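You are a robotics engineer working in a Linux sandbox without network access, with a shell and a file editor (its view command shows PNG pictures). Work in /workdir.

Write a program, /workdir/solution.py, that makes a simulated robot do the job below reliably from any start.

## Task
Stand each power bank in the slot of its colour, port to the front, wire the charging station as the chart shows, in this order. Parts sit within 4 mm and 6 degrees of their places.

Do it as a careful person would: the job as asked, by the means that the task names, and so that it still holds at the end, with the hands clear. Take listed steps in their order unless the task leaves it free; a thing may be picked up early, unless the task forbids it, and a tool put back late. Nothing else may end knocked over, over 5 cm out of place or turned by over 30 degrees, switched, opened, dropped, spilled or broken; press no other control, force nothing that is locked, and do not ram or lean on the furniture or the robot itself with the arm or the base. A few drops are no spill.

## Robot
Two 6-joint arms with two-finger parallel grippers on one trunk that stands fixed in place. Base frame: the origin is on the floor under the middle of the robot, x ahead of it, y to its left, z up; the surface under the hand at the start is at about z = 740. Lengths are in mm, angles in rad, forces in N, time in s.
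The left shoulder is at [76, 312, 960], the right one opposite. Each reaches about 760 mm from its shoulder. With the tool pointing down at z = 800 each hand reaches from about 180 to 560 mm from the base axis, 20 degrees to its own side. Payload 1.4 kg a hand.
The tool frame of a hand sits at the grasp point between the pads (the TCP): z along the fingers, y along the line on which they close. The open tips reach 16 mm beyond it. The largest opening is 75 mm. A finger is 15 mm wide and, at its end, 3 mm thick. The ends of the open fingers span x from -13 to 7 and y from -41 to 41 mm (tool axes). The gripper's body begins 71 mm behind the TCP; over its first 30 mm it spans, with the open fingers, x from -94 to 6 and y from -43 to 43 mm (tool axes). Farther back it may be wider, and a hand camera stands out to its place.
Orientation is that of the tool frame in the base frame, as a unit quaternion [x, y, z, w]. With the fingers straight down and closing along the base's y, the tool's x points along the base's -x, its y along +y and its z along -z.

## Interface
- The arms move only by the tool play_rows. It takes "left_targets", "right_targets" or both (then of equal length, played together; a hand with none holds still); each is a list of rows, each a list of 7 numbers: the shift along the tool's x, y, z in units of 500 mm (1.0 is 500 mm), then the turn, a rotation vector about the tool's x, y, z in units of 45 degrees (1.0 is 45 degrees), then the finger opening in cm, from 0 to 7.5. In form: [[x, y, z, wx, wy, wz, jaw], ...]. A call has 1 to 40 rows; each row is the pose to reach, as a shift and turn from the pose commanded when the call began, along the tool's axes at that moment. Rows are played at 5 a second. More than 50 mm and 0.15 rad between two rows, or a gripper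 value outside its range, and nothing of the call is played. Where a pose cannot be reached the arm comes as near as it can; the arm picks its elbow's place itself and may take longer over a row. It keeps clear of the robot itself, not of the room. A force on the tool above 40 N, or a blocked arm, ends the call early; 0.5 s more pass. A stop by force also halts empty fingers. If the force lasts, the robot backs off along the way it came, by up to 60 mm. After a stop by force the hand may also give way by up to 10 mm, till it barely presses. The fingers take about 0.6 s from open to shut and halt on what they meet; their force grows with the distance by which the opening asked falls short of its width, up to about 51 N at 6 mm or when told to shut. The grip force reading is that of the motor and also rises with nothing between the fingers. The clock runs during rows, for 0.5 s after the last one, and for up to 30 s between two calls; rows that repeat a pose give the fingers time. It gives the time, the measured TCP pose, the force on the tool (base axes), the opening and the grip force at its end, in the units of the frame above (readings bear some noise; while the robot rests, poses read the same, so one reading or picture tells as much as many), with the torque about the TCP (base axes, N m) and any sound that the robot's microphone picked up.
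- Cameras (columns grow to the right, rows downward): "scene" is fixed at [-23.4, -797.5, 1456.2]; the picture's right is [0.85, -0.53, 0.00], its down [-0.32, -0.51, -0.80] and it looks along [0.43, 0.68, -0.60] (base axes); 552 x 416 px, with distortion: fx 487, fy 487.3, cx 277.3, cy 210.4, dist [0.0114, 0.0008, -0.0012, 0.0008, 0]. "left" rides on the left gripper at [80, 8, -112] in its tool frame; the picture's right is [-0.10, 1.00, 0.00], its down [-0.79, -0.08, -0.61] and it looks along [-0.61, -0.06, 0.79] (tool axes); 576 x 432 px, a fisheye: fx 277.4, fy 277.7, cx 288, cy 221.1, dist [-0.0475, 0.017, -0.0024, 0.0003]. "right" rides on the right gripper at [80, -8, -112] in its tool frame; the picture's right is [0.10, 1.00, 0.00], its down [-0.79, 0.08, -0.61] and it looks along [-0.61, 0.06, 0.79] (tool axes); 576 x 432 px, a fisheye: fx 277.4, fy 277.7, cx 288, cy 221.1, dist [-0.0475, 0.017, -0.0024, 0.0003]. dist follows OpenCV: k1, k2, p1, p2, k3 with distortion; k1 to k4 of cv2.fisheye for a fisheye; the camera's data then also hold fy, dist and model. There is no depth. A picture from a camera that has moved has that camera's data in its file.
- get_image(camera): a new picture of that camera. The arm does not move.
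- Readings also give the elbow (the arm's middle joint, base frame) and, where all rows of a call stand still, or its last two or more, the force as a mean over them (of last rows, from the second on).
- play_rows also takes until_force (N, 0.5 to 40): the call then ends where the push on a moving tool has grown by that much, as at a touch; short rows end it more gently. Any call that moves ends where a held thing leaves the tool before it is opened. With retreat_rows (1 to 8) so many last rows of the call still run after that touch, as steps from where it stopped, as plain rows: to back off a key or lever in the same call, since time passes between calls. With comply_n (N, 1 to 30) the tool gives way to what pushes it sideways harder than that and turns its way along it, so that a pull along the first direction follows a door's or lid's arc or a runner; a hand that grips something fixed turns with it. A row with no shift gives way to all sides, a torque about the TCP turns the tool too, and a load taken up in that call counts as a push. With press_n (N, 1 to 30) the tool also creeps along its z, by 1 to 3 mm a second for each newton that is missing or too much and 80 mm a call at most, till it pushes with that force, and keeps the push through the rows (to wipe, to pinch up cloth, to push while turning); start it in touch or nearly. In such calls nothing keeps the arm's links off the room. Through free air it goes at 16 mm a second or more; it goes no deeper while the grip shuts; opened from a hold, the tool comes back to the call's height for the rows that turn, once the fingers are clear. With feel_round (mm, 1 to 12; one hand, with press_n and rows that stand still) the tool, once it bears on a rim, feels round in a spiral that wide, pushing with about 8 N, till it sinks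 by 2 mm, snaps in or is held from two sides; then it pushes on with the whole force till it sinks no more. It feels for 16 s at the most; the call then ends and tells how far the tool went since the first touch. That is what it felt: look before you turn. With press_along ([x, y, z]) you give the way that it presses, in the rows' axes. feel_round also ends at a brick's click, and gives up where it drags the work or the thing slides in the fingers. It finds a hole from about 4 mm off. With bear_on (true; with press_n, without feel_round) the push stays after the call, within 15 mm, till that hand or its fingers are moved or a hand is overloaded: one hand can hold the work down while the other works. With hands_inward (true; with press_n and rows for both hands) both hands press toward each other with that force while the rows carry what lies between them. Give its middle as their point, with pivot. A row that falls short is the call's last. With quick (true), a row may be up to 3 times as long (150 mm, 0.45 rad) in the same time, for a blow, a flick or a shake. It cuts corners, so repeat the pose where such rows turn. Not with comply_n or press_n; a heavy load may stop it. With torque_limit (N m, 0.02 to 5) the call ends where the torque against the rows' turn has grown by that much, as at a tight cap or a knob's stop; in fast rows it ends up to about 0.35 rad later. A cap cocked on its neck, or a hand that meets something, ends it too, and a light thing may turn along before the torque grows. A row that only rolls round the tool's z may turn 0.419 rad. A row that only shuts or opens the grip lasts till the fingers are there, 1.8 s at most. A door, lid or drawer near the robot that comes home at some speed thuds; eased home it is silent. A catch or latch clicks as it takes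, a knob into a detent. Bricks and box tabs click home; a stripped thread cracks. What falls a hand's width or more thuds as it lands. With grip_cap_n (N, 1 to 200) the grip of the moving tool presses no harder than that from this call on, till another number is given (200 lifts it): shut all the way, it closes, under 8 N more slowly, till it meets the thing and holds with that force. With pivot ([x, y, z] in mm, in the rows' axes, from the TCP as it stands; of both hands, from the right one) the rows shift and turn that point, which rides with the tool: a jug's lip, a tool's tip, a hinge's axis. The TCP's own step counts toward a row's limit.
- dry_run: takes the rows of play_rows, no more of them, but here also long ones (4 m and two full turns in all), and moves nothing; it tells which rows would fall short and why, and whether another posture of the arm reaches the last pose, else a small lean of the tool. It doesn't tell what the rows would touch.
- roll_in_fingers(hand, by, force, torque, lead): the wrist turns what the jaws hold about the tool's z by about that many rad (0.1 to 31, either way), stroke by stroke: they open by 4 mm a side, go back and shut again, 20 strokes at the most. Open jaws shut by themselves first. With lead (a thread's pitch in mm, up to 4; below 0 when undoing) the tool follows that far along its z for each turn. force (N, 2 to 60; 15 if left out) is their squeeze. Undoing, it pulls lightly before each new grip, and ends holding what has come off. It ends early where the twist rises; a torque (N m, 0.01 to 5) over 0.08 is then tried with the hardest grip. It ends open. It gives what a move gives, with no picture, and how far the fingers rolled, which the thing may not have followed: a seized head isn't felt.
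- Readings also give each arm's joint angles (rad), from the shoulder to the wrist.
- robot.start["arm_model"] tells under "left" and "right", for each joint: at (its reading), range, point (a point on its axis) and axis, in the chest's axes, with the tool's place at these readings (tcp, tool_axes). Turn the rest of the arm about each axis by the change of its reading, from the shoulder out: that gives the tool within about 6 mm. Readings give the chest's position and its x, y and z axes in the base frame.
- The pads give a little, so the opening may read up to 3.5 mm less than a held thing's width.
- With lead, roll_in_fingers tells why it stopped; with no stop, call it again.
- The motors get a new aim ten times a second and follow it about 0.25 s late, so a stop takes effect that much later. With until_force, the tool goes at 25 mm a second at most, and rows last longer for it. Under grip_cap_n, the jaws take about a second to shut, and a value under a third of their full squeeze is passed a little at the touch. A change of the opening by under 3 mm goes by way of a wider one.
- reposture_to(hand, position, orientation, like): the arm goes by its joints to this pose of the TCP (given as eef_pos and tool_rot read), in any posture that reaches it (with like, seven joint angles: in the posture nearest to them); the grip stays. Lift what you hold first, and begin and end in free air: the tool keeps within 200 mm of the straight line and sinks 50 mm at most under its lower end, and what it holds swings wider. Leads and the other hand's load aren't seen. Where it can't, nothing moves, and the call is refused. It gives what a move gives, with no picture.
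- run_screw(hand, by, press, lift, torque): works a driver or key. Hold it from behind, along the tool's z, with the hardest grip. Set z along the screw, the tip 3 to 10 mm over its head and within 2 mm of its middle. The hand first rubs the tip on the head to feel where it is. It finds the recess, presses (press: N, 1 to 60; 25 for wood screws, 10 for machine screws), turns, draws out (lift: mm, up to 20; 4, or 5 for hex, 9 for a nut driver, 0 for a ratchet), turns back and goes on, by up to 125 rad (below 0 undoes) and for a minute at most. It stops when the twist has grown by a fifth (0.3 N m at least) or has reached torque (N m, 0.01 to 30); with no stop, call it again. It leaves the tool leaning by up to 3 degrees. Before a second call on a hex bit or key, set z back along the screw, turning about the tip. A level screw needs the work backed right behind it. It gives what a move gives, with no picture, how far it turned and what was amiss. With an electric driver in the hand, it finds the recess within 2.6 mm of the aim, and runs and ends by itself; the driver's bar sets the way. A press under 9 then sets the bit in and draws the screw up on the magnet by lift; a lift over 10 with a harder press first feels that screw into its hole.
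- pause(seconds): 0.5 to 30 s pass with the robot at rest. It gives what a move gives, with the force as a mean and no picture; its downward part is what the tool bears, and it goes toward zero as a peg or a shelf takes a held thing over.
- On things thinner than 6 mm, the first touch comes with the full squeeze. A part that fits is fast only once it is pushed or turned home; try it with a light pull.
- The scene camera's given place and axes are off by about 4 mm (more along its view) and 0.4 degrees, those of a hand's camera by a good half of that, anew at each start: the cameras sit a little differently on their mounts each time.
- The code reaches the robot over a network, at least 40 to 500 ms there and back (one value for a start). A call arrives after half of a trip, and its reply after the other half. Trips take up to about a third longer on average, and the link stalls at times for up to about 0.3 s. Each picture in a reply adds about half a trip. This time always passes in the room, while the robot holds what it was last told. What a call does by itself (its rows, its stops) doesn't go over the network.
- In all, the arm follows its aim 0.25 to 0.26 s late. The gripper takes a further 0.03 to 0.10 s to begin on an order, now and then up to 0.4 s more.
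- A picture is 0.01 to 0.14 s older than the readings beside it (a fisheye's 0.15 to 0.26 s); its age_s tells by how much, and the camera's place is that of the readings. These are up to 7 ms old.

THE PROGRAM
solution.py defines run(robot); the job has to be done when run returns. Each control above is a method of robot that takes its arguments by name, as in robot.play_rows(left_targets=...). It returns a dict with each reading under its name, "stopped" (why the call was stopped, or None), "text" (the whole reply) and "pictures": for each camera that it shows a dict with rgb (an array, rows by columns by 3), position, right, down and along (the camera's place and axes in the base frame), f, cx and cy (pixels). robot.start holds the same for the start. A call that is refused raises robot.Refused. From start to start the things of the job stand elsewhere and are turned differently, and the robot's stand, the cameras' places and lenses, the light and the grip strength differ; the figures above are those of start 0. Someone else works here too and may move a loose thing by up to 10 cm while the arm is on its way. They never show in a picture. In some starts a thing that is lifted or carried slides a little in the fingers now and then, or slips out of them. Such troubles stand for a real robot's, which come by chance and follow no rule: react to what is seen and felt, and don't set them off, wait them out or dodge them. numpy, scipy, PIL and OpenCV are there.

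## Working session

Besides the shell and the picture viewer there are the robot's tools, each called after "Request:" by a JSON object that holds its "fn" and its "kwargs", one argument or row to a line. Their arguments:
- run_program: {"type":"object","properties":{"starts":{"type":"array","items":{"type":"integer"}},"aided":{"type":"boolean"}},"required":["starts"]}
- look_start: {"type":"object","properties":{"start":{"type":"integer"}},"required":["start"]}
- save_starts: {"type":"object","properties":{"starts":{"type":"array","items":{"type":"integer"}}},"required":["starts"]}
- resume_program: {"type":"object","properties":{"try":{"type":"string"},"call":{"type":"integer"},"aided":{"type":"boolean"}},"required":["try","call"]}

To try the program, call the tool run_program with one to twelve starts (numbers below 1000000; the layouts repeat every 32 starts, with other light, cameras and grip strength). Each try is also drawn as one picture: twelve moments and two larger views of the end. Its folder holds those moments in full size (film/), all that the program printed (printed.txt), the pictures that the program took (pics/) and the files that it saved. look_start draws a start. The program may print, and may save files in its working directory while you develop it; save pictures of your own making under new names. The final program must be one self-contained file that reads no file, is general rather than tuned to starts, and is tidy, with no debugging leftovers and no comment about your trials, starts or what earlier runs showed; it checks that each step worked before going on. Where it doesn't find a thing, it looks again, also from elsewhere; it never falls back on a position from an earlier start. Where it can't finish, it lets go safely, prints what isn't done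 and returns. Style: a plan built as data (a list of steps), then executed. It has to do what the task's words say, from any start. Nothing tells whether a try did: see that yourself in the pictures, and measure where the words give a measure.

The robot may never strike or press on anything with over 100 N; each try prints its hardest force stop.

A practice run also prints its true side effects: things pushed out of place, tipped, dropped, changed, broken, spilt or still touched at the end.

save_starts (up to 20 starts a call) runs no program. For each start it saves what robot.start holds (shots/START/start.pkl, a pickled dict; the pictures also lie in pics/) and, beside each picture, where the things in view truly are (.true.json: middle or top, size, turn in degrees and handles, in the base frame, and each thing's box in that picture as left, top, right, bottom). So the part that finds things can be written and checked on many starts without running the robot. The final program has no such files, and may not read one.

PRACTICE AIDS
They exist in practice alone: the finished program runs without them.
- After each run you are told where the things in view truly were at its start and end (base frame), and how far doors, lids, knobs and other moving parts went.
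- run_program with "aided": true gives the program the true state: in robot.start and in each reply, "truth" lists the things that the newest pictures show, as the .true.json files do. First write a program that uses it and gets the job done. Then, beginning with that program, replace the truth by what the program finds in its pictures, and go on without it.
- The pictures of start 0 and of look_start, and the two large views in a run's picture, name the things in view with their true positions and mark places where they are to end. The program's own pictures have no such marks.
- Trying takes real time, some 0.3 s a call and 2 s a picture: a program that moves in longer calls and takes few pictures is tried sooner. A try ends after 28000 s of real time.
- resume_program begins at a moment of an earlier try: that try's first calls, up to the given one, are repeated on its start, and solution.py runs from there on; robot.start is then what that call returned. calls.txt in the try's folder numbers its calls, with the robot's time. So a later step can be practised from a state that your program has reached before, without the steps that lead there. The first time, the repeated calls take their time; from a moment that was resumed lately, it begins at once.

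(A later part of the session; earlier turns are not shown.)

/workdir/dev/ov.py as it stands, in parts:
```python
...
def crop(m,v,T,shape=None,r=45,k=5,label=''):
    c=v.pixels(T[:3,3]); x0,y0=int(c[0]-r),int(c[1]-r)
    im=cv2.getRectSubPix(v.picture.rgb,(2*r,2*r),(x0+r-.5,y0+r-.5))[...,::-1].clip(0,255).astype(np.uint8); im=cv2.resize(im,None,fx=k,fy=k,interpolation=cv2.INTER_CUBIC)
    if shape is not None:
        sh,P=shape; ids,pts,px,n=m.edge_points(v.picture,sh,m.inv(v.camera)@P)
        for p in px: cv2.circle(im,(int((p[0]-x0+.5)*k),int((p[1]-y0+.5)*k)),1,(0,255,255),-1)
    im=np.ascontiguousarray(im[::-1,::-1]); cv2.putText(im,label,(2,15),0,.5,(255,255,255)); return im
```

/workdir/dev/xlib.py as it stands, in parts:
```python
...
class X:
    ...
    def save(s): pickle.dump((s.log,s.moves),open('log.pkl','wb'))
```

View /workdir/v/b.png

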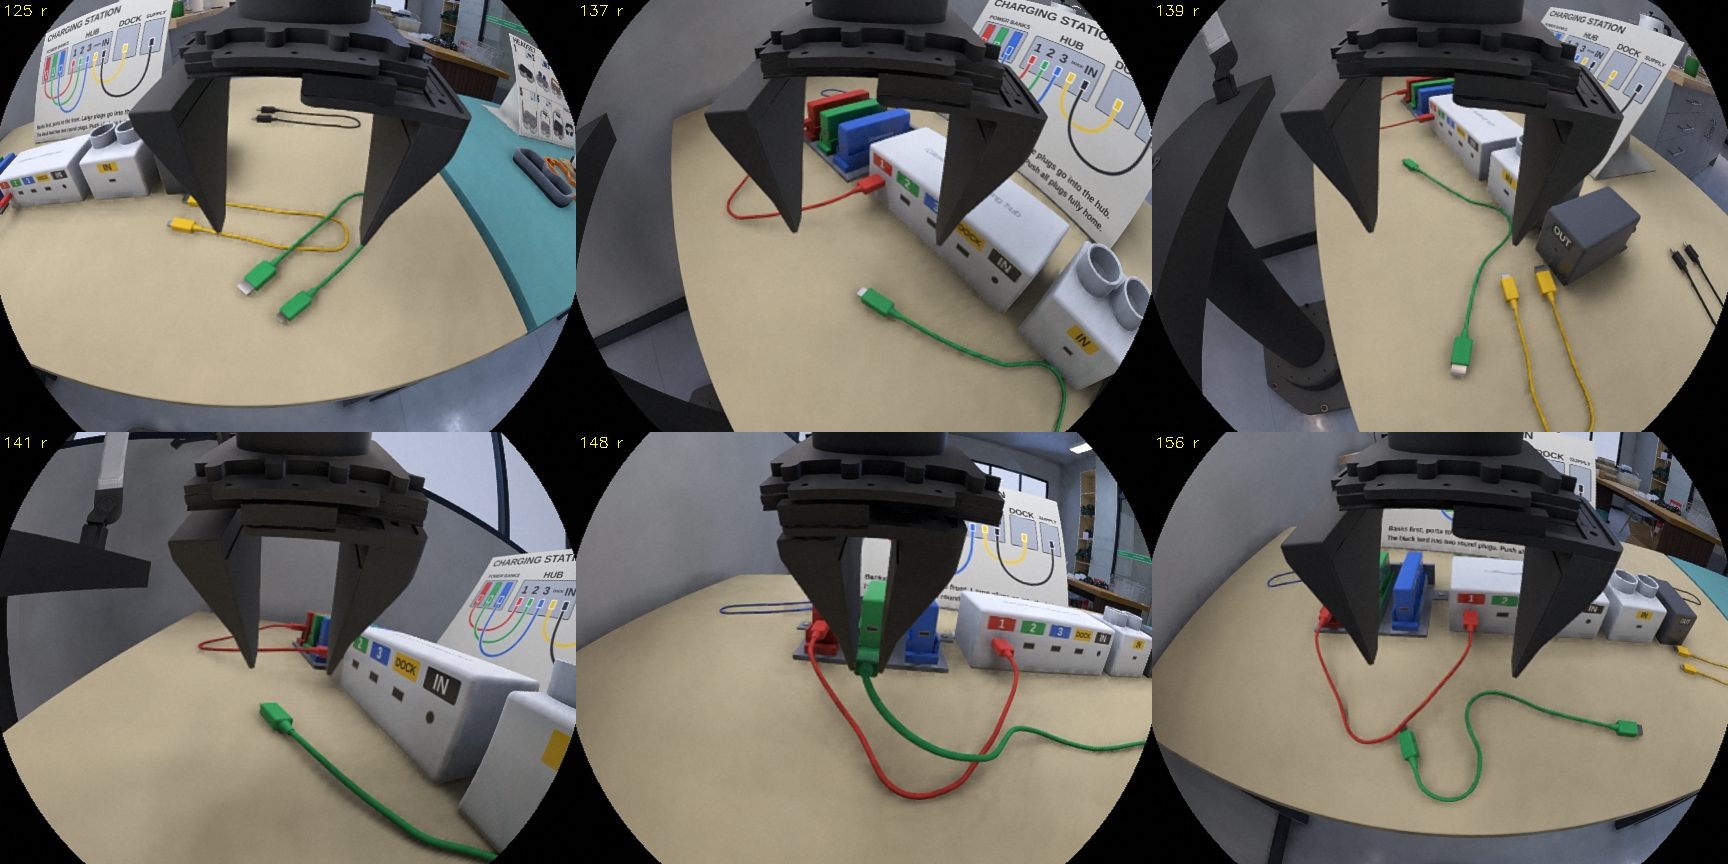

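View /workdir/v/a.png

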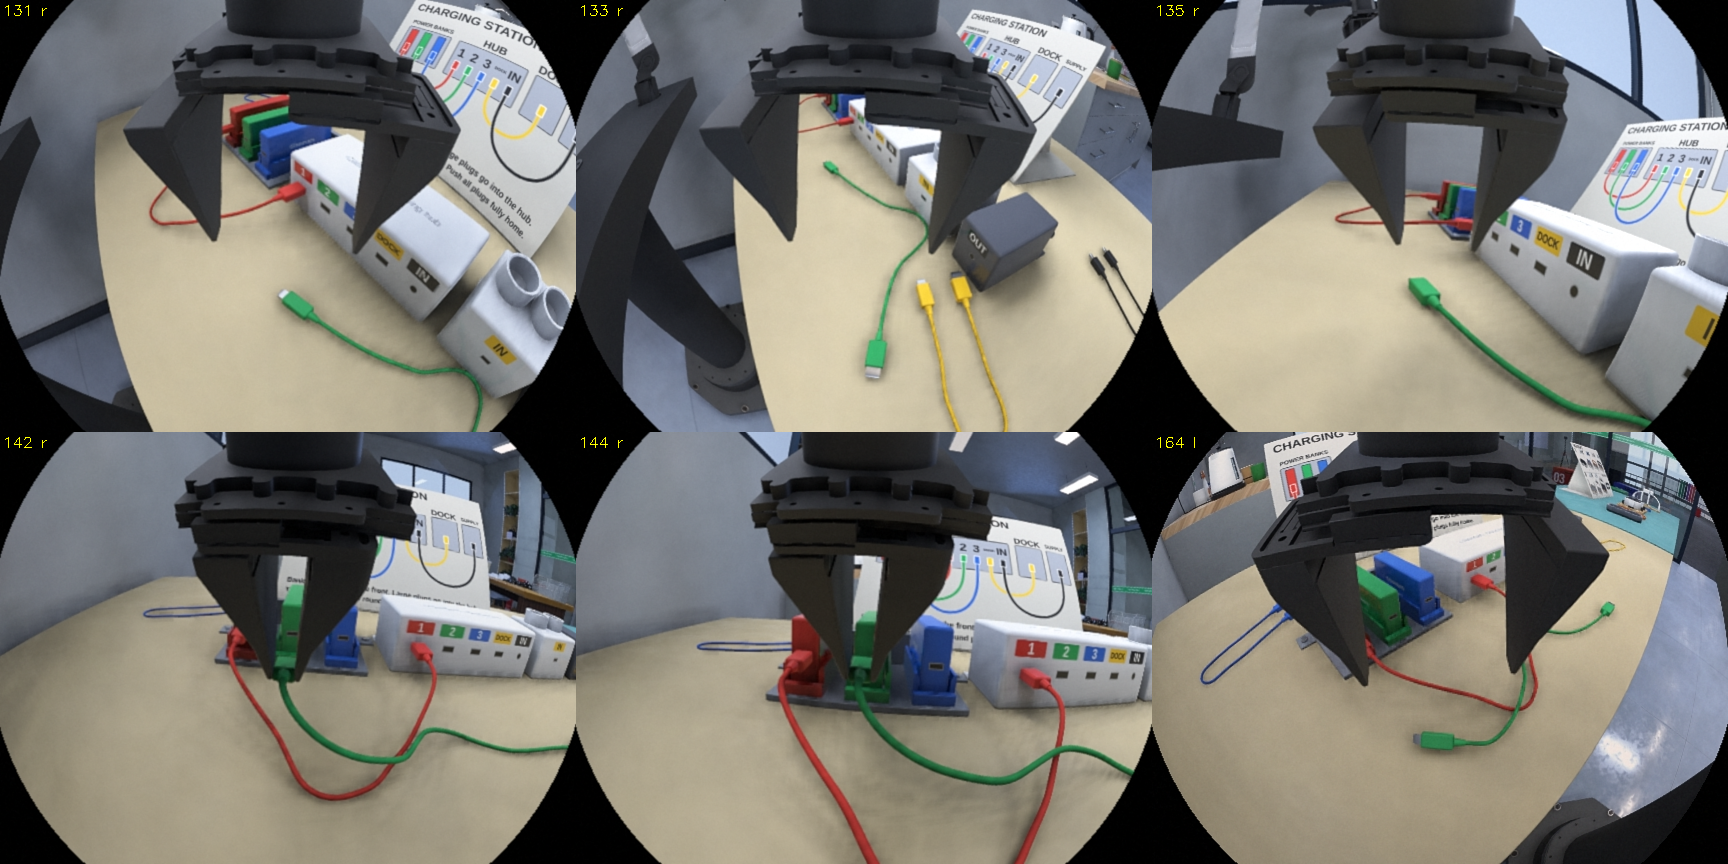

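```bash
cd /workdir && python3 dev/pv.py 23_51 2 6 230,150,350,280 148 && cp v/a.png v/b.png && python3 dev/pv.py 23_19 3 6 230,150,350,280 142 144 285 && python3 -c "
from PIL import Image
a=Image.open('v/a.png');b=Image.open('v/b.png').crop((0,0,720,780));c=Image.new('RGB',(a.width+720,780));c.paste(b,(0,0));c.paste(a,(720,0));c.resize((c.width*2//3,520)).save('v/a.png')"; cat src/30_shape.py; sed -n 1,140p src/60_sight.py
```

```text
# ---------------------------------------------------------------- shapes and their fit to a picture

class Shape:
    """A rigid thing made of boxes and flat marks, with sample points along its edges.

    A sample holds: a point, the edge's direction, the two normals that meet there, the
    rounding (below zero on the rim of a mark), its ink, its weight and its box's number.
    """

    def __init__(self, pitch):
        self.pitch = pitch
        self.boxes = np.zeros((0, 2, 3))
        self.box_inks = np.zeros(0, int)
        self.samples = np.zeros((0, 16))

    def edge(self, a, b, first, second, rounding, ink, weight=1.0, box=0, pitch=None):
        a, b = np.array([a, b], float)
        count = max(1, int(round(np.linalg.norm(b - a) / (pitch or self.pitch))))
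        points = a + np.outer((np.arange(count) + 0.5) / count, b - a)
        rest = np.r_[unit(b - a), first, second, rounding, INKS.index(ink), weight, box]
        self.samples = np.r_[self.samples, np.c_[points, np.tile(rest, (count, 1))]]

    def box(self, xs, ys, zs, ink, rounding=0.0, weight=1.0, pitch=None):
        ends = np.sort(np.array([xs, ys, zs], float), 1).T
        middle, half = ends.mean(0), (ends[1] - ends[0]) / 2 - rounding
        E = np.eye(3)
        for i in range(3) if weight else ():
            for s, t in grid([-1, 1], [-1, 1]):
                first, second = s * E[i - 1], t * E[i - 2]
                centre = middle + (first + second) * half
                self.edge(centre - E[i] * half, centre + E[i] * half, first, second,
                          rounding, ink, weight, len(self.boxes), pitch)
        self.boxes = np.r_[self.boxes, [ends]]
        self.box_inks = np.r_[self.box_inks, INKS.index(ink)]
        return self

    def mark(self, centre, width, height, ink, disc=False, weight=1.0, pitch=None):
        """A flat mark on the face of the latest box that looks along -x."""
        if disc:
            turn = np.arange(9) * np.pi / 4
            rim = 1.08 * np.c_[np.cos(turn), np.sin(turn)]
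        else:
            rim = np.array([[1, 1], [-1, 1], [-1, -1], [1, -1], [1, 1]])
        rim = centre + np.c_[np.zeros(len(rim)), rim * [width / 2, height / 2]]
        for a, b in zip(rim, rim[1:]):
            outward = unit(np.cross(b - a, [1, 0, 0]))
            trim = 0 if disc else 0.7 * unit(b - a)
            self.edge(a + trim, b - trim, [-1, 0, 0], outward, -1, ink, weight, len(self.boxes) - 1, pitch)
        return self

    def rim(self, corners, normal, outward, ink):
        """A line of edges in the plane with this normal, with the ink ending toward `outward`."""
        corners = np.array(corners, float)
        for a, b in zip(corners, corners[1:]):
            across = unit(np.cross(b - a, normal))
            self.edge(a, b, unit(EYE - a), across * np.sign(across @ outward), -1, ink, 1, 0,
                      min(self.pitch, np.linalg.norm(b - a) / 3))
        return self

    def hits(self, eye, points):
        """Where the rays through the points enter each box (1 is the point itself)."""
        step = points - eye
        t = (self.boxes - eye) / np.where(np.abs(step) < 1e-9, 1e-9, step)[:, None, None]
        near, far = t.min(2).max(-1), t.max(2).min(-1)
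        return np.where((near < far) & (near > 0), near, np.inf)

    def outline(self, eye):
        """The samples seen from `eye`: their numbers, points and outward directions."""
        S = self.samples
        core, along, first, second, rounding = S[:, :3], S[:, 3:6], S[:, 6:9], S[:, 9:12], S[:, 12]
        view = unit(eye - core)
        a, b = (view * first).sum(1), (view * second).sum(1)
        flat = rounding < 0
        ids = np.flatnonzero(np.where(flat, a > 0.3, a * b < 0))
        out = unit(np.cross(along[ids], view[ids]))
        out *= np.sign((out * (first + second)[ids]).sum(1))[:, None]
        out[flat[ids]] = second[ids][flat[ids]]
        points = core[ids] + out * np.maximum(rounding[ids], 0)[:, None]
        t = self.hits(eye, points + out)
        t[np.arange(len(ids)), S[ids, 15].astype(int)] = np.inf
        nearest = t.min(1)
        alike = np.isfinite(nearest) & (self.box_inks[t.argmin(1)] == S[ids, 13]) & ~flat[ids]
        keep = (nearest > 0.995) & ~alike
        return ids[keep], points[keep], out[keep]


@dataclass
class Fit:
    """Where a shape lies in a camera's frame, and how well its edges were found."""
    pose: np.ndarray
    information: np.ndarray = field(default_factory=lambda: np.zeros((6, 6)))
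    found: float = 0.0
    share: float = 0.0


def edge_points(picture, shape, seen):
    """The shape's visible samples with their pixels and outward normals in the picture."""
    ids, points, out = shape.outline(inv(seen)[:3, 3])
    pixels = picture.project(apply(seen, points))
    along = unit(picture.project(apply(seen, points + 0.2 * shape.samples[ids, 3:6])) - pixels)
    normals = along[:, ::-1] * [1, -1]
    outward = picture.project(apply(seen, points + 0.2 * out)) - pixels
    normals *= np.sign((normals * outward).sum(1))[:, None]
    keep = picture.shows(pixels - 2 * normals) & picture.shows(pixels + 2 * normals)
    return ids[keep], points[keep], pixels[keep], normals[keep]


def find_edges(picture, inks, pixels, normals, reach):
    """How far along each normal its ink ends, and how clearly (0 to 1)."""
    steps = np.arange(-reach - 2, reach + 2.1, 0.5)
    track = pixels[:, None] + normals[:, None] * steps[:, None]
    rgb = picture.colours(track)
    rows = np.arange(len(pixels))
    ink = ink_maps(rgb)[rows, :, inks]
    drop = (ink[:, :-8] + ink[:, 2:-6] - ink[:, 6:-2] - ink[:, 8:]) / 2 / LEAST_STEP[inks, None]
    drop *= picture.shows(track)[:, 4:-4]
    best = (drop * np.exp(-0.5 * (steps[4:-4] / reach) ** 2)).argmax(1)
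    window = rgb[rows[:, None], best[:, None] + np.arange(9)]
    change = window[:, 0] - window[:, -1]
    part = ((window - window[:, -1:]) * change[:, None]).sum(2) / ((change ** 2).sum(1)[:, None] + 1)
    shift = steps[best] + 0.5 * (np.clip(part, 0, 1).sum(1) - 0.5)
    return shift, np.clip(drop[rows, best] - 0.6, 0, 1)


def fit_shape(picture, shape, seen, covariance, reaches=(6, 4, 2, 2), expected=None):
    """Moves the shape from `seen` till its edges lie on those of the picture.

    `covariance`, in the shape's own axes, tells how far it may stray from `expected`.
    """
    expected = seen if expected is None else expected
    prior = np.linalg.inv(covariance)
    fit = Fit(seen)
    for reach in reaches:
        ids, points, pixels, normals = edge_points(picture, shape, seen)
        if len(ids) < 6:
            return Fit(seen)
        shift, clarity = find_edges(picture, shape.samples[ids, 13].astype(int), pixels, normals, reach)
        goal = (pixels * normals).sum(1) + shift
        weight = clarity * shape.samples[ids, 14]
        local = apply(seen, points)
        across = (picture.project(local) * normals).sum(1)
        slope = np.stack([(picture.project(local + 0.01 * e) * normals).sum(1) - across
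                          for e in seen[:3, :3].T], 1) / 0.01
        J = np.c_[slope, np.cross(points, slope)]
        for scale in (0.6 * reach, 0.4 * reach, 0.3 * reach):
            miss = goal - (picture.project(apply(seen, points)) * normals).sum(1)
            W = weight / (1 + (miss / scale) ** 2) ** 2 / max(1.0, 0.5 * reach) ** 2
            information = J.T @ (J * W[:, None])
            pull = J.T @ (W * miss) + prior @ offset(seen, expected)
            seen = seen @ nudge(np.linalg.solve(information + prior, pull))
        good = (clarity > 0.3) / (1 + (miss / 0.9) ** 4)
        fit = Fit(seen, information, good.sum(), np.average(good, weights=shape.samples[ids, 14]))
    return fit


def best_swing(picture, shape, seen, reach, rolls=(0,)):
    """Turns the camera, by up to `reach` pixels and by each roll, to where the edges match best."""
    layers = cv2.GaussianBlur(picture.inks, (0, 0), 1.2) / LEAST_STEP
    ids, points, pixels, normals = edge_points(picture, shape, seen)
    if len(ids) < 6:
        return seen
    pick = np.linspace(0, len(ids) - 1, min(len(ids), 300)).astype(int)
    inks, normals = shape.samples[ids[pick], 13].astype(int), normals[pick]
    weight, local = shape.samples[ids[pick], 14], apply(seen, points[pick])
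    steps = np.arange(-reach, reach + 1, 2.5) / picture.focal[0]
    turns = Rotation.from_rotvec(grid(steps, steps, np.array(rolls) * DEG)).as_matrix()
    moved = picture.project(local @ turns.transpose(0, 2, 1))
    sides = [np.clip(np.round(moved + s * normals).astype(int), 0, picture.size - 1) for s in (-2, 2)]
    inner, outer = (layers[u[..., 1], u[..., 0], inks] for u in sides)
    score = (np.clip(inner - outer, -0.5, 1.5) * picture.shows(moved)) @ weight
    return pose(axes=turns[score.argmax()]) @ seen


# ---------------------------------------------------------------- finding things in a picture

PLAIN_PORT = 0.22
FARTHEST = 1100.0               # nothing of the job lies farther from the robot
TABLE_COLOUR = np.array([200.0, 190, 150])
LEAST_INK = {"red": 0.15, "green": 0.08, "blue": 0.1, "yellow": 0.17}


def corners(box):
    """Points on the edges of a box."""
    return grid(*np.linspace(box[0], box[1], 3).T)


class View:
    """A picture, where its camera stood, and the colours in it, judged against the table's."""

    def __init__(self, picture, camera):
        self.picture, self.camera = picture, camera
        self.station = None                 # the station's pose, if it shows
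        spots = self.pixels(grid(np.arange(260, 700, 15), np.arange(-560, 600, 15), [TABLE]))
        spots = spots[picture.shows(spots)]
        samples = picture.nearest(picture.rgb, spots) if len(spots) > 20 else TABLE_COLOUR[None]
        warmth = (samples[:, 0] - samples[:, 2]) / (samples.sum(1) + 30)
        usual = (warmth > np.percentile(warmth, 30)) | (len(samples) == 1)
        table = np.median(samples[usual], 0)
        inks = ink_maps(cv2.GaussianBlur(picture.rgb, (0, 0), 0.7) * (TABLE_COLOUR / np.maximum(table, 10)))
        light = ink_maps(TABLE_COLOUR)[4] - inks[..., 4]
        self.strengths = {ink: inks[..., INKS.index(ink)] / least for ink, least in LEAST_INK.items()}
        self.masks = {ink: strength > 1 for ink, strength in self.strengths.items()}
        coloured = np.any(list(self.masks.values()), 0)
        self.masks["dark"] = (light < -0.2) & ~coloured
        self.masks["pale"] = (inks[..., 5] > -0.03) & (light > -0.1) & ~coloured
        self.masks["bare"] = (np.abs(inks[..., 5] + 0.088) < 0.045) & (light > -0.2) & ~coloured

    def pixels(self, points):
        return self.picture.project(apply(inv(self.camera), points))

    def on_level(self, pixels, height):
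        """Where the rays through these pixels meet the level so high above the table."""
        rays = self.picture.rays(pixels) @ self.camera[:3, :3].T
        lengths = (TABLE + height - self.camera[2, 3]) / np.minimum(rays[:, 2], -1e-3)
        return self.camera[:3, 3] + rays * lengths[:, None]

    def outline_of(self, T, boxes, margin):
        """A mask of these boxes, grown by `margin` mm, in the frame T."""
        mask = np.zeros(self.picture.clear.shape, np.uint8)
        for box in boxes:
            points = apply(inv(self.camera) @ T, corners(box + [[-margin], [margin]]))
            points = points[points[:, 2] > 1]
            if len(points) > 2:
                hull = cv2.convexHull(np.round(self.picture.project(points)).astype(np.int32))
                cv2.fillConvexPoly(mask, hull, 1)
        return mask > 0

    def off_table(self, station):
        """A mask of all that lies beyond the table's top."""
        rows, columns = np.mgrid[:self.picture.size[1]:4, :self.picture.size[0]:4]
        places = apply(inv(station), self.on_level(np.c_[columns.ravel(), rows.ravel()] + 1.5, 0))[:, :2]
        outside = ((places < TABLE_TOP[0] + (-5, 8)) | (places > TABLE_TOP[1] - 8)).any(1)
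        return cv2.resize(outside.reshape(rows.shape).astype(np.uint8), self.picture.clear.shape[::-1],
                          interpolation=cv2.INTER_NEAREST) > 0

    def rate(self, layer, probes, weights, places, unknown):
        """For each place (x, y, heading) on the table, the weighted sum of a layer at the probes."""
        cos, sin = np.cos(places[:, 2:]), np.sin(places[:, 2:])
        x, y, z = probes.T
        pixels = self.pixels(np.stack([places[:, :1] + cos * x - sin * y, places[:, 1:2] + sin * x + cos * y,
                                       0 * cos + z + TABLE], -1))
        return np.where(self.picture.shows(pixels), self.picture.nearest(layer, pixels), unknown) @ weights

    def fit(self, shape, T, covariance, reaches=(6, 4, 2, 2)):
        """Fits a shape that lies near the pose T; the fit's pose is in the base frame."""
        fit = fit_shape(self.picture, shape, inv(self.camera) @ T, covariance, reaches)
        fit.pose = self.camera @ fit.pose
        return fit


def soft(mask, blur):
    return cv2.GaussianBlur(mask.astype(np.float32), (0, 0), blur)


def place_pose(place, height=0.0):
    return pose((place[0], place[1], TABLE + height), rz(place[2]))


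def spot_station(view):
    """The likeliest pose of the station, by the colours of its parts."""
    probes = {ink: grid([10, 50, 90], [y - 14, y + 14], [25]) for ink, y in SLOTS.items()}
    layers = {ink: soft(ndimage.binary_dilation(view.masks[ink], iterations=3), 2) for ink in SLOTS}
    probes.update(pale=grid([10, 75], [-200, -130, -90, -30, 30, 90], [65]),
                  dark=grid([10, 50, 95], [-282, -242], [65]),
                  bare=grid([-25], [-260, -165, -60, 0, 60, 150, 250], [0]))
    layers.update({ink: soft(view.masks[ink], 2) for ink in ("pale", "dark", "bare")})
    best = np.array([500.0, 20, 0])
    for steps in (grid(np.arange(-130, 131, 10), np.arange(-260, 261, 10), np.arange(-16, 17, 4) * DEG),
                  grid(np.arange(-10, 11, 2), np.arange(-10, 11, 2), np.arange(-4, 4.1, 1) * DEG)):
        places = best + steps
        scores = sum(view.rate(layers[ink], points, np.ones(len(points)), places, 0.4)
                     for ink, points in probes.items())
        best = places[scores.argmax()]
    return place_pose(best)


def spot_chart(views, station):
    """The likeliest pose of the chart's foot, by the leads that are drawn on it."""
    turn = np.linspace(0, np.pi, 11)
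    probes = {ink: apply(CHART_LEAN, np.c_[0 * turn, (a + b + (a - b) * np.cos(turn)) / 2,
                                           163 - (160 - low) * np.abs(np.sin(turn)) ** 0.75])
              for ink, (a, b, low) in CHART_LINES.items()}
    layers = []
    for view in views:
        view = copy.copy(view)
        view.picture = view.picture.without(view.outline_of(station, np.r_[STATION.boxes, GAPS], 2))
        for ink, points in probes.items():
            mask = view.masks[ink] & (view.picture.clear > 0)
            thin = mask & ~ndimage.binary_opening(mask, np.ones((7, 7)))
            layers.append((view, points, ndimage.distance_transform_edt(~thin)))
    best = np.r_[apply(station, (220, 0, 0))[:2], heading(station)]
    for step, count, width in ((16, 8, 8), (5, 4, 4), (1.5, 3, 2)):
        span = np.arange(-count, count + 1) * step
        places = best + grid(span, span, span * 0.2 * DEG)
        scores = sum(view.rate(np.exp(-distance / width), points, np.ones(len(points)), places, 0.3)
                     for view, points, distance in layers)
        best = places[scores.argmax()]
    return place_pose(best)


def thick_spots(view, mask, height, least, most, spacing):
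    """Places above the table where the mask is between `least` and `most` mm in radius."""
    depth = cv2.distanceTransform((mask & (view.picture.clear > 0)).astype(np.uint8), cv2.DIST_L2, 5)
    depth = cv2.GaussianBlur(depth, (0, 0), 1.0)
    rows, columns = np.nonzero((depth == cv2.dilate(depth, np.ones((5, 5), np.uint8))) & (depth > 1.3))
    if not len(rows):
        return []
    points = view.on_level(np.c_[columns, rows], height)
    radii = depth[rows, columns] * np.linalg.norm(points - view.camera[:3, 3], axis=1) / view.picture.focal[0]
    spots = []
    for i in np.argsort(-radii):
        if least < radii[i] < most and np.hypot(*points[i, :2]) < FARTHEST \
                and all(np.linalg.norm(points[i] - p) > spacing for p in spots):
```

View /workdir/v/a.png

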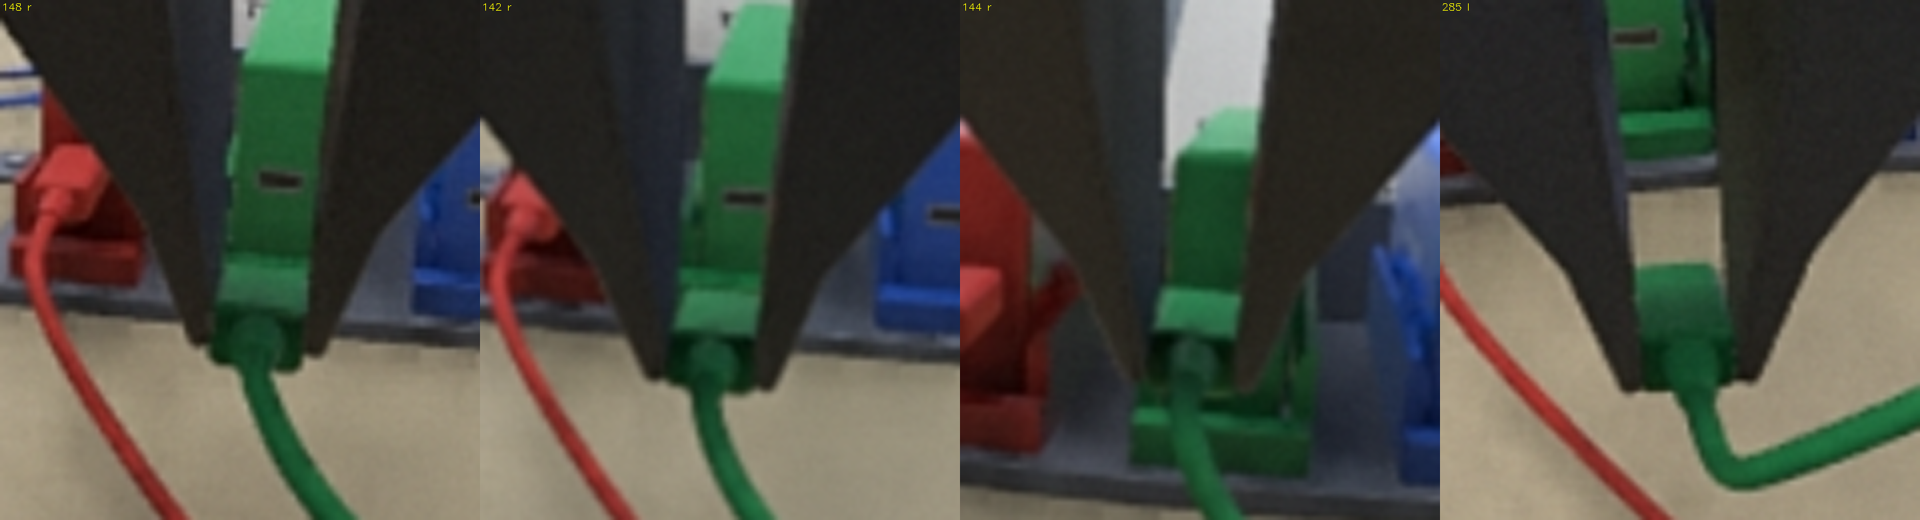

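```bash
cd /workdir && sed -n 140,309p src/60_sight.py; cat dev/replay.py | head -60; cat dev/snap.py; cat dev/pv.py; cat dev/ed.py
```

```text
                and all(np.linalg.norm(points[i] - p) > spacing for p in spots):
            spots.append(points[i])
    return spots


def spot_bank(view, bank, hidden):
    """The best fit of this bank anywhere on the table in the view, or None."""
    mask = view.masks[bank.ink] & ~hidden
    tint = (view.strengths[bank.ink] > 0.2) & ndimage.binary_dilation(mask, iterations=25) & ~hidden
    layer = 0.4 * soft(mask, 1.0) + 0.6 * soft(tint, 1.0) + 0.5 * hidden
    coarse = grid(np.arange(-36, 37, 9), np.arange(-36, 37, 9), np.arange(0, 180, 7.5) * DEG)
    fine = grid(np.arange(-8, 9, 2), np.arange(-8, 9, 2), np.arange(-8, 9, 2) * DEG)
    fits = []
    for stance, share, found in ((ON_EDGE[0], 0.55, 25), (FLAT[0], 0.68, 36), (ON_END[0], 0.68, 36)):
        size, guesses = np.abs(stance @ BANK), []
        inside = grid(np.linspace(-0.46, 0.46, 7), [-0.4, 0.4], [0.07, 0.5, 0.95]) * size
        for spot in thick_spots(view, mask, size[2] / 2, 7, 45, 30)[:3]:
            places = np.r_[spot[:2], 0] + coarse
            places = places[view.rate(layer, inside, np.ones(len(inside)), places, 0.5).argmax()] + fine
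            scores = view.rate(layer, inside, np.ones(len(inside)), places, 0.5)
            guesses.append(places[scores > scores.max() - 0.3].mean(0))
        if has_fallen(bank) and abs(upright(bank)[1][2] - size[2]) < 1:
            guesses.append(np.r_[bank.pose[:2, 3], heading(upright(bank)[0])])
        doubt = spread(np.abs([10, 10, 2] @ stance), np.abs([1, 1, 10] @ stance))
        for guess in guesses:
            for twist in (0, -12, 12, -24, 24):
                T = place_pose(guess, size[2] / 2) @ pose(axes=rz(twist * DEG) @ stance)
                fit = view.fit(bank.shape, T, doubt, (10, 7, 4, 2, 2))
                if fit.share > share and fit.found > found:
                    fits.append(fit)
                if not 0.3 < fit.share < 0.8:
                    break
    return max(fits, key=lambda fit: fit.found * fit.share, default=None)


class Silhouette:
    """What a view shows of a bank. `alike` marks where other things of its colour show."""

    def __init__(self, view, ink, hidden, alike):
        self.view, self.alike = view, alike
        mask = view.masks[ink] & ~alike & (view.picture.clear > 0)
        solid = ndimage.binary_opening(view.strengths[ink] > 0.45, np.ones((7, 7)))
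        self.layer = np.maximum(soft(solid * (1 - 0.3 * alike), 1.0), 0.25 * hidden)
        self.rays = np.zeros((0, 3))
        for spot in thick_spots(view, mask, 25, 5, 45, 30)[:1]:
            solid &= ~alike & (view.picture.clear > 0)
            parts = ndimage.label(solid)[0]
            pixels = np.argwhere(mask & solid)[:, ::-1]
            pixels = pixels[np.linalg.norm(view.on_level(pixels, 25) - spot, axis=1) < 40]
            pixels = np.argwhere(np.isin(parts, view.picture.nearest(parts, pixels)))[:, ::-1]
            self.rays = view.picture.rays(pixels[::len(pixels) // 80 + 1]) @ view.camera[:3, :3].T

    def rate(self, places, axes):
        """For poses of the bank, from 0 to 1: how much of it lies on the silhouette, and how much of that it covers."""
        probes = grid(np.linspace(-1, 1, 5), [-1, 1], [-1, 0, 1]) * (BANK / 2 - 3)
        probes = places[:, None] + probes @ axes.swapaxes(1, 2)
        pixels, picture = self.view.pixels(probes), self.view.picture
        inside = np.where(picture.shows(pixels), picture.nearest(self.layer, pixels), 0.8).mean(1)
        eyes, ways = (self.view.camera[:3, 3] - places)[:, None] @ axes, self.rays @ axes + 1e-9
        middles, halves = -eyes / ways, (BANK / 2 + 1) / np.abs(ways)
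        covered = ((middles - halves).max(2) < (middles + halves).min(2)).mean(1)
        lowest = probes[..., 2].min(1) - TABLE
        return (inside + covered) / 2 - np.maximum(0, -lowest) / 60 - np.maximum(0, lowest - 5) / 1500


def spot_tumbled(silhouettes, shape, others):
    """The fit of a bank that best suits these silhouettes, however it lies; `others` are fits that compete."""
    def rate(places, axes):
        return np.mean([one.rate(places, axes) for one in silhouettes], 0)

    view, way, random = copy.copy(silhouettes[-1].view), silhouettes[-1].rays.mean(0), np.random.default_rng(0)
    places = view.on_level(view.pixels(view.camera[:3, 3] + way), random.uniform(10, 90, 4000))
    axes = Rotation.from_quat(random.normal(size=(4000, 4))).as_matrix()
    best = np.argsort(-rate(places, axes))[:40]
    for step in (12, 10, 8, 6, 4, 3, 2, 1.5, 1):
        steps = step * random.normal(size=(1600, 6)) * (np.arange(1600) >= 40)[:, None]
        places = np.tile(places[best], (40, 1)) + 0.7 * steps[:, :3]
        axes = np.tile(axes[best], (40, 1, 1)) @ Rotation.from_rotvec(steps[:, 3:] * DEG).as_matrix()
        scores = rate(places, axes)
        best = 40 * scores.reshape(40, 40).argmax(0) + np.arange(40)
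    view.picture = view.picture.without(silhouettes[-1].alike)
    fits = others + [view.fit(shape, pose(places[i], axes[i]), spread(2, 2), (5, 3, 2, 2))
                     for i in best[np.argsort(-scores[best])[:8]]]
    poses = np.array([fit.pose for fit in fits])
    scores = rate(poses[:, :3, 3], poses[:, :3, :3]) + [0.05 * fit.share for fit in fits]
    return fits[scores.argmax()] if scores.max() > 0.88 else None


def spot_slotted(view, bank, guesses):
    """The best fit of a bank that is in a slot, near one of these poses, or None."""
    shape, top = slotted_bank_shape(bank.ink), grid(np.linspace(-44, 44, 9), [-6, 0, 6], [BANK[2] / 2])
    fits = []
    for T in guesses:
        fit = view.fit(shape, T, spread((3, 2, 3), (1, 3, 1)))
        pixels = view.pixels(apply(fit.pose, top))
        tinted = view.picture.nearest(view.strengths[bank.ink], pixels[view.picture.shows(pixels)]) > 0.2
        if fit.share > 0.55 and fit.found > 15 and len(tinted) > 9 and tinted.mean() > 0.9:
            fits.append(fit)
    return max(fits, key=lambda fit: fit.share, default=None)


def spot_port(view, ink, T):
    """Looks for the port on the end of a bank that faces along the -x of T.

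    Returns how plainly it shows (0 to 1) and its place across and up that end; None if that isn't in view.
    """
    eye = apply(inv(T), view.camera[:3, 3]) - BANK_PORT
    ys, zs = np.arange(-8.5, 8.6, 0.5), np.arange(-13, 17.1, 0.5)
    pixels = view.pixels(apply(T, BANK_PORT + grid([0], ys, zs))).reshape(len(ys), len(zs), 2)
    if np.linalg.norm(eye) > min(330, -eye[0] / 0.4) or not view.picture.shows(pixels).all():
        return None
    strength = ink_maps(view.picture.colours(pixels))[..., INKS.index(ink)]
    usual = np.median(strength, axis=1, keepdims=True)
    if np.median(usual) < LEAST_INK[ink]:
        return None
    lack = np.clip((usual - strength) / np.median(usual), -0.2, 1).astype(np.float32)
    patch = cv2.blur(lack, (7, 19), borderType=cv2.BORDER_CONSTANT)
    plain = patch - np.maximum(np.roll(patch, 10, 1), np.roll(patch, -10, 1)).clip(0)
    i, j = np.unravel_index(plain.argmax(), plain.shape)
    weights = np.clip(lack - 0.2, 0, 0.5) * (np.abs(zs - zs[j]) < 4.5) + 1e-9
    return plain[i, j], weights.sum(1) @ ys / weights.sum(), weights.sum(0) @ zs / weights.sum()


def is_upside_down(view, T):
    """Tells if the larger line of lettering plainly shows below the smaller on the broad side of a bank at T."""
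    eye, zs = apply(inv(T), view.camera[:3, 3]), np.arange(-17, 17.1, 0.5)
    pixels = view.pixels(apply(T, grid(np.arange(-20, 21), [np.sign(eye[1]) * BANK[1] / 2], zs)))
    if np.linalg.norm(eye) > min(330, abs(eye[1]) / 0.5) or not view.picture.shows(pixels).all():
        return False
    light = np.log(view.picture.colours(pixels.reshape(-1, len(zs), 2)).min(2).mean(0) + 20)
    lines = np.convolve(light, np.repeat([-1 / 8, 0, 1 / 9, 0, -1 / 8], [4, 6, 9, 6, 4]), "valid")
    lower, upper = max(zip(lines, lines[25:]), key=sum)
    return upper > 0.01 and lower > 1.3 * upper + 0.02


PLUG_PROBES = np.r_[np.c_[grid([-10, -5, 0, 5, 10], [-3, 0, 3], [5]), np.ones(15)],
                    np.c_[grid([-16, -20, -25, -30], [0], [4]), np.full(4, 2.0)],
                    np.c_[grid([19, 22, 25], [0], [4]), np.full(3, -2.0)],
                    np.c_[grid([-8, 8], [-14, 14], [4]), np.full(4, -1.0)],
                    np.c_[grid([-22], [-9, 9], [4]), np.full(2, -1.5)]]


def fit_plug(view, kinds, ink, T):
    """The best (kind, fit) of a plug that lies near this pose, flat or on its edge."""
    fits = [(kind, view.fit(plug_shape(kind, ink), T @ pose(axes=rx(roll)),
                            spread((4, 3, 3), (3, 6, 6)), (5, 3, 2, 2)))
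            for kind in kinds for roll in (0, np.pi / 2)[:1 if kind == "round" else 2]]
    return max(fits, key=lambda pair: pair[1].share - 0.1 * abs(pair[1].pose[2, 1]))


def spot_plugs(view, kinds, ink, hidden):
    """All plugs of these kinds and this ink that lie in the view, as (kind, fit), the best first."""
    mask = view.masks[ink] & ~hidden
    layer = soft(mask, 0.8)
    around = grid(np.arange(-14, 15, 2), np.arange(-14, 15, 2), np.arange(0, 360, 8) * DEG)
    found = []
    for spot in thick_spots(view, mask, 5, 3.6, 18, 14)[:10]:
        places = around + np.r_[spot[:2], 0]
        scores = view.rate(layer, PLUG_PROBES[:, :3], PLUG_PROBES[:, 3], places, 0.3)
        change = places - places[scores.argmax()]
        rivals = [True, np.cos(change[:, 2]) < -0.5, np.hypot(*change[:, :2].T) > 11]
        fits = [fit_plug(view, kinds, ink, place_pose(places[i], 5))
                for i in [(scores * among).argmax() for among in rivals]
                if scores[i] > max(12, scores.max() - 7)]
        found += [(kind, fit) for kind, fit in fits if fit.share > 0.55 and fit.found > 15]
    found.sort(key=lambda pair: -pair[1].share)
    return [(kind, fit) for i, (kind, fit) in enumerate(found)
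            if all(apart(fit.pose, other.pose) > 12 for _, other in found[:i])]


# replays a recorded run through a program file:  from replay import *; g=prog(path); r=Replay('9'); g['_run'](r)
from pv import *
class Done(BaseException): pass
class Replay:
    class Refused(Exception): pass
    def __init__(s,a,stop=None,check=True): s.R=recs(a); s.start=dec(s.R[0][2]); s.n=0; s.stop=stop; s.check=check
    def __getattr__(s,name):
        def call(**k):
            s.n+=1
            if s.n>=len(s.R) or (s.stop and s.n>s.stop): raise Done
            n,k0,r=s.R[s.n]
            if n!=name: print('DIVERGED at',s.n,n,name); raise Done
            if isinstance(r,str): raise s.Refused(r)
            return dec(r)
        return call
def prog(path):
    import types
    m=types.ModuleType('sol'); sys.modules['sol']=m; exec(compile(open(path).read(),path,'exec'),m.__dict__); return m
# snap.py RUN N : state of the program just before call N+1 -> v/snap.pkl
from replay import *
import io,contextlib
def snapshot(a,n):
    m=prog(rdir(a)+'/solution.py'); ws=[]; oi=m.Workplace.__init__
    def init(s,*a): oi(s,*a); ws.append(s)
    m.Workplace.__init__=init; r=Replay(a,n)
    try:
        with contextlib.redirect_stdout(io.StringIO()): m._run(r)
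    except Done: pass
    w=ws[0]; T=w.things(); ix=lambda t:None if t is None else T.index(t)
    return dict(b=(w.bearings.state,w.bearings.covariance),active=w.active and w.active.hand,bare=w.bare,chart=w.chart,tangled=w.tangled,last_places={ix(t):p for t,p in w.last_places.items()},
      arms={h:{**{k:v for k,v in a.__dict__.items() if k in('aim','jaw','learnt','mount','hold')},'held':ix(a.held)} for h,a in w.arms.items()},
      things=[{k:v for k,v in t.__dict__.items() if k not in('shape',)} for t in T],last=[x[2] for x in r.R[:n+1] if isinstance(x[2],dict) and 'left_eef_pos' in x[2]][-1])
if __name__=='__main__': pickle.dump(snapshot(sys.argv[1],int(sys.argv[2])),open('/workdir/v/snap.pkl','wb'))
# pv.py RUNDIR-prefix out cols zoom x0 y0 x1 y1 n n n...   (n = picture index in rec.pkl by call number)
import sys,glob,pickle,cv2,numpy as np
sys.path.insert(0,'/workdir')
from mont import mont
def rdir(a):
    a=str(a).split('_'); return glob.glob(f'/workdir/runs/{int(a[0]):03d}_start'+(a[1] if len(a)>1 else '*'))[0]
def recs(a):
    f=open(rdir(a)+'/rec.pkl','rb'); out=[]
    while True:
        try: out.append(pickle.load(f))
        except Exception: return out
def dec(r):
    if isinstance(r,dict) and r.get('pictures'):
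        r=dict(r); r['pictures']={c:{**p,'rgb':cv2.imdecode(p['rgb'],1)} for c,p in r['pictures'].items()}
    return r
if __name__=='__main__':
    R=recs(sys.argv[1]); cols=int(sys.argv[2]); k=float(sys.argv[3]); x0,y0,x1,y1=map(int,sys.argv[4].split(',')) if ',' in sys.argv[4] else (0,0,576,432); ims=[]
    idx=[]
    for a in sys.argv[5:]:
        if '-' in a: lo,hi=map(int,a.split('-')); idx+=[i for i in range(lo,min(hi+1,len(R))) if R[i][0]=='get_image']
        else: idx.append(int(a))
    for i in idx:
        for c,p in dec(R[i][2])['pictures'].items():
            im=p['rgb'][...,::-1]; im=im[y0:y1,x0:x1]; im=cv2.resize(im if c=='scene' else im[::-1,::-1],None,fx=k,fy=k,interpolation=cv2.INTER_CUBIC if k>=1 else cv2.INTER_AREA)
            cv2.putText(im,f'{i} {c[0]}',(2,15),0,.5,(0,255,255)); ims.append(im)
    mont(ims,cols,'/workdir/v/a.png')
import os,re; os.chdir('/workdir')
def sub(f,a,b):
    f='src/'+[x for x in os.listdir('src') if x.startswith(f)][0] if f[0].isdigit() else f
    s=open(f).read(); assert s.count(a)==1,(f,a,s.count(a)); open(f,'w').write(s.replace(a,b))
def func(f,name,new):
    """replace a function or method (with decorators) by new text"""
    f='src/'+[x for x in os.listdir('src') if x.startswith(f)][0]
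    L=open(f).read().split('\n'); i=[k for k,l in enumerate(L) if re.match(rf'\s*def {name}\(',l)]; assert len(i)==1,(name,i); i=i[0]
    ind=len(L[i])-len(L[i].lstrip()); j=i+1
    while j<len(L) and (not L[j].strip() or len(L[j])-len(L[j].lstrip())>ind): j+=1
    while not L[j-1].strip(): j-=1
    while L[i-1].strip().startswith('@'): i-=1
    new=new.strip('\n').split('\n') if new.strip() else []
    if not new:
        while j<len(L) and not L[j].strip() and j<len(L)-2: j+=1
    open(f,'w').write('\n'.join(L[:i]+new+L[j:]))
```

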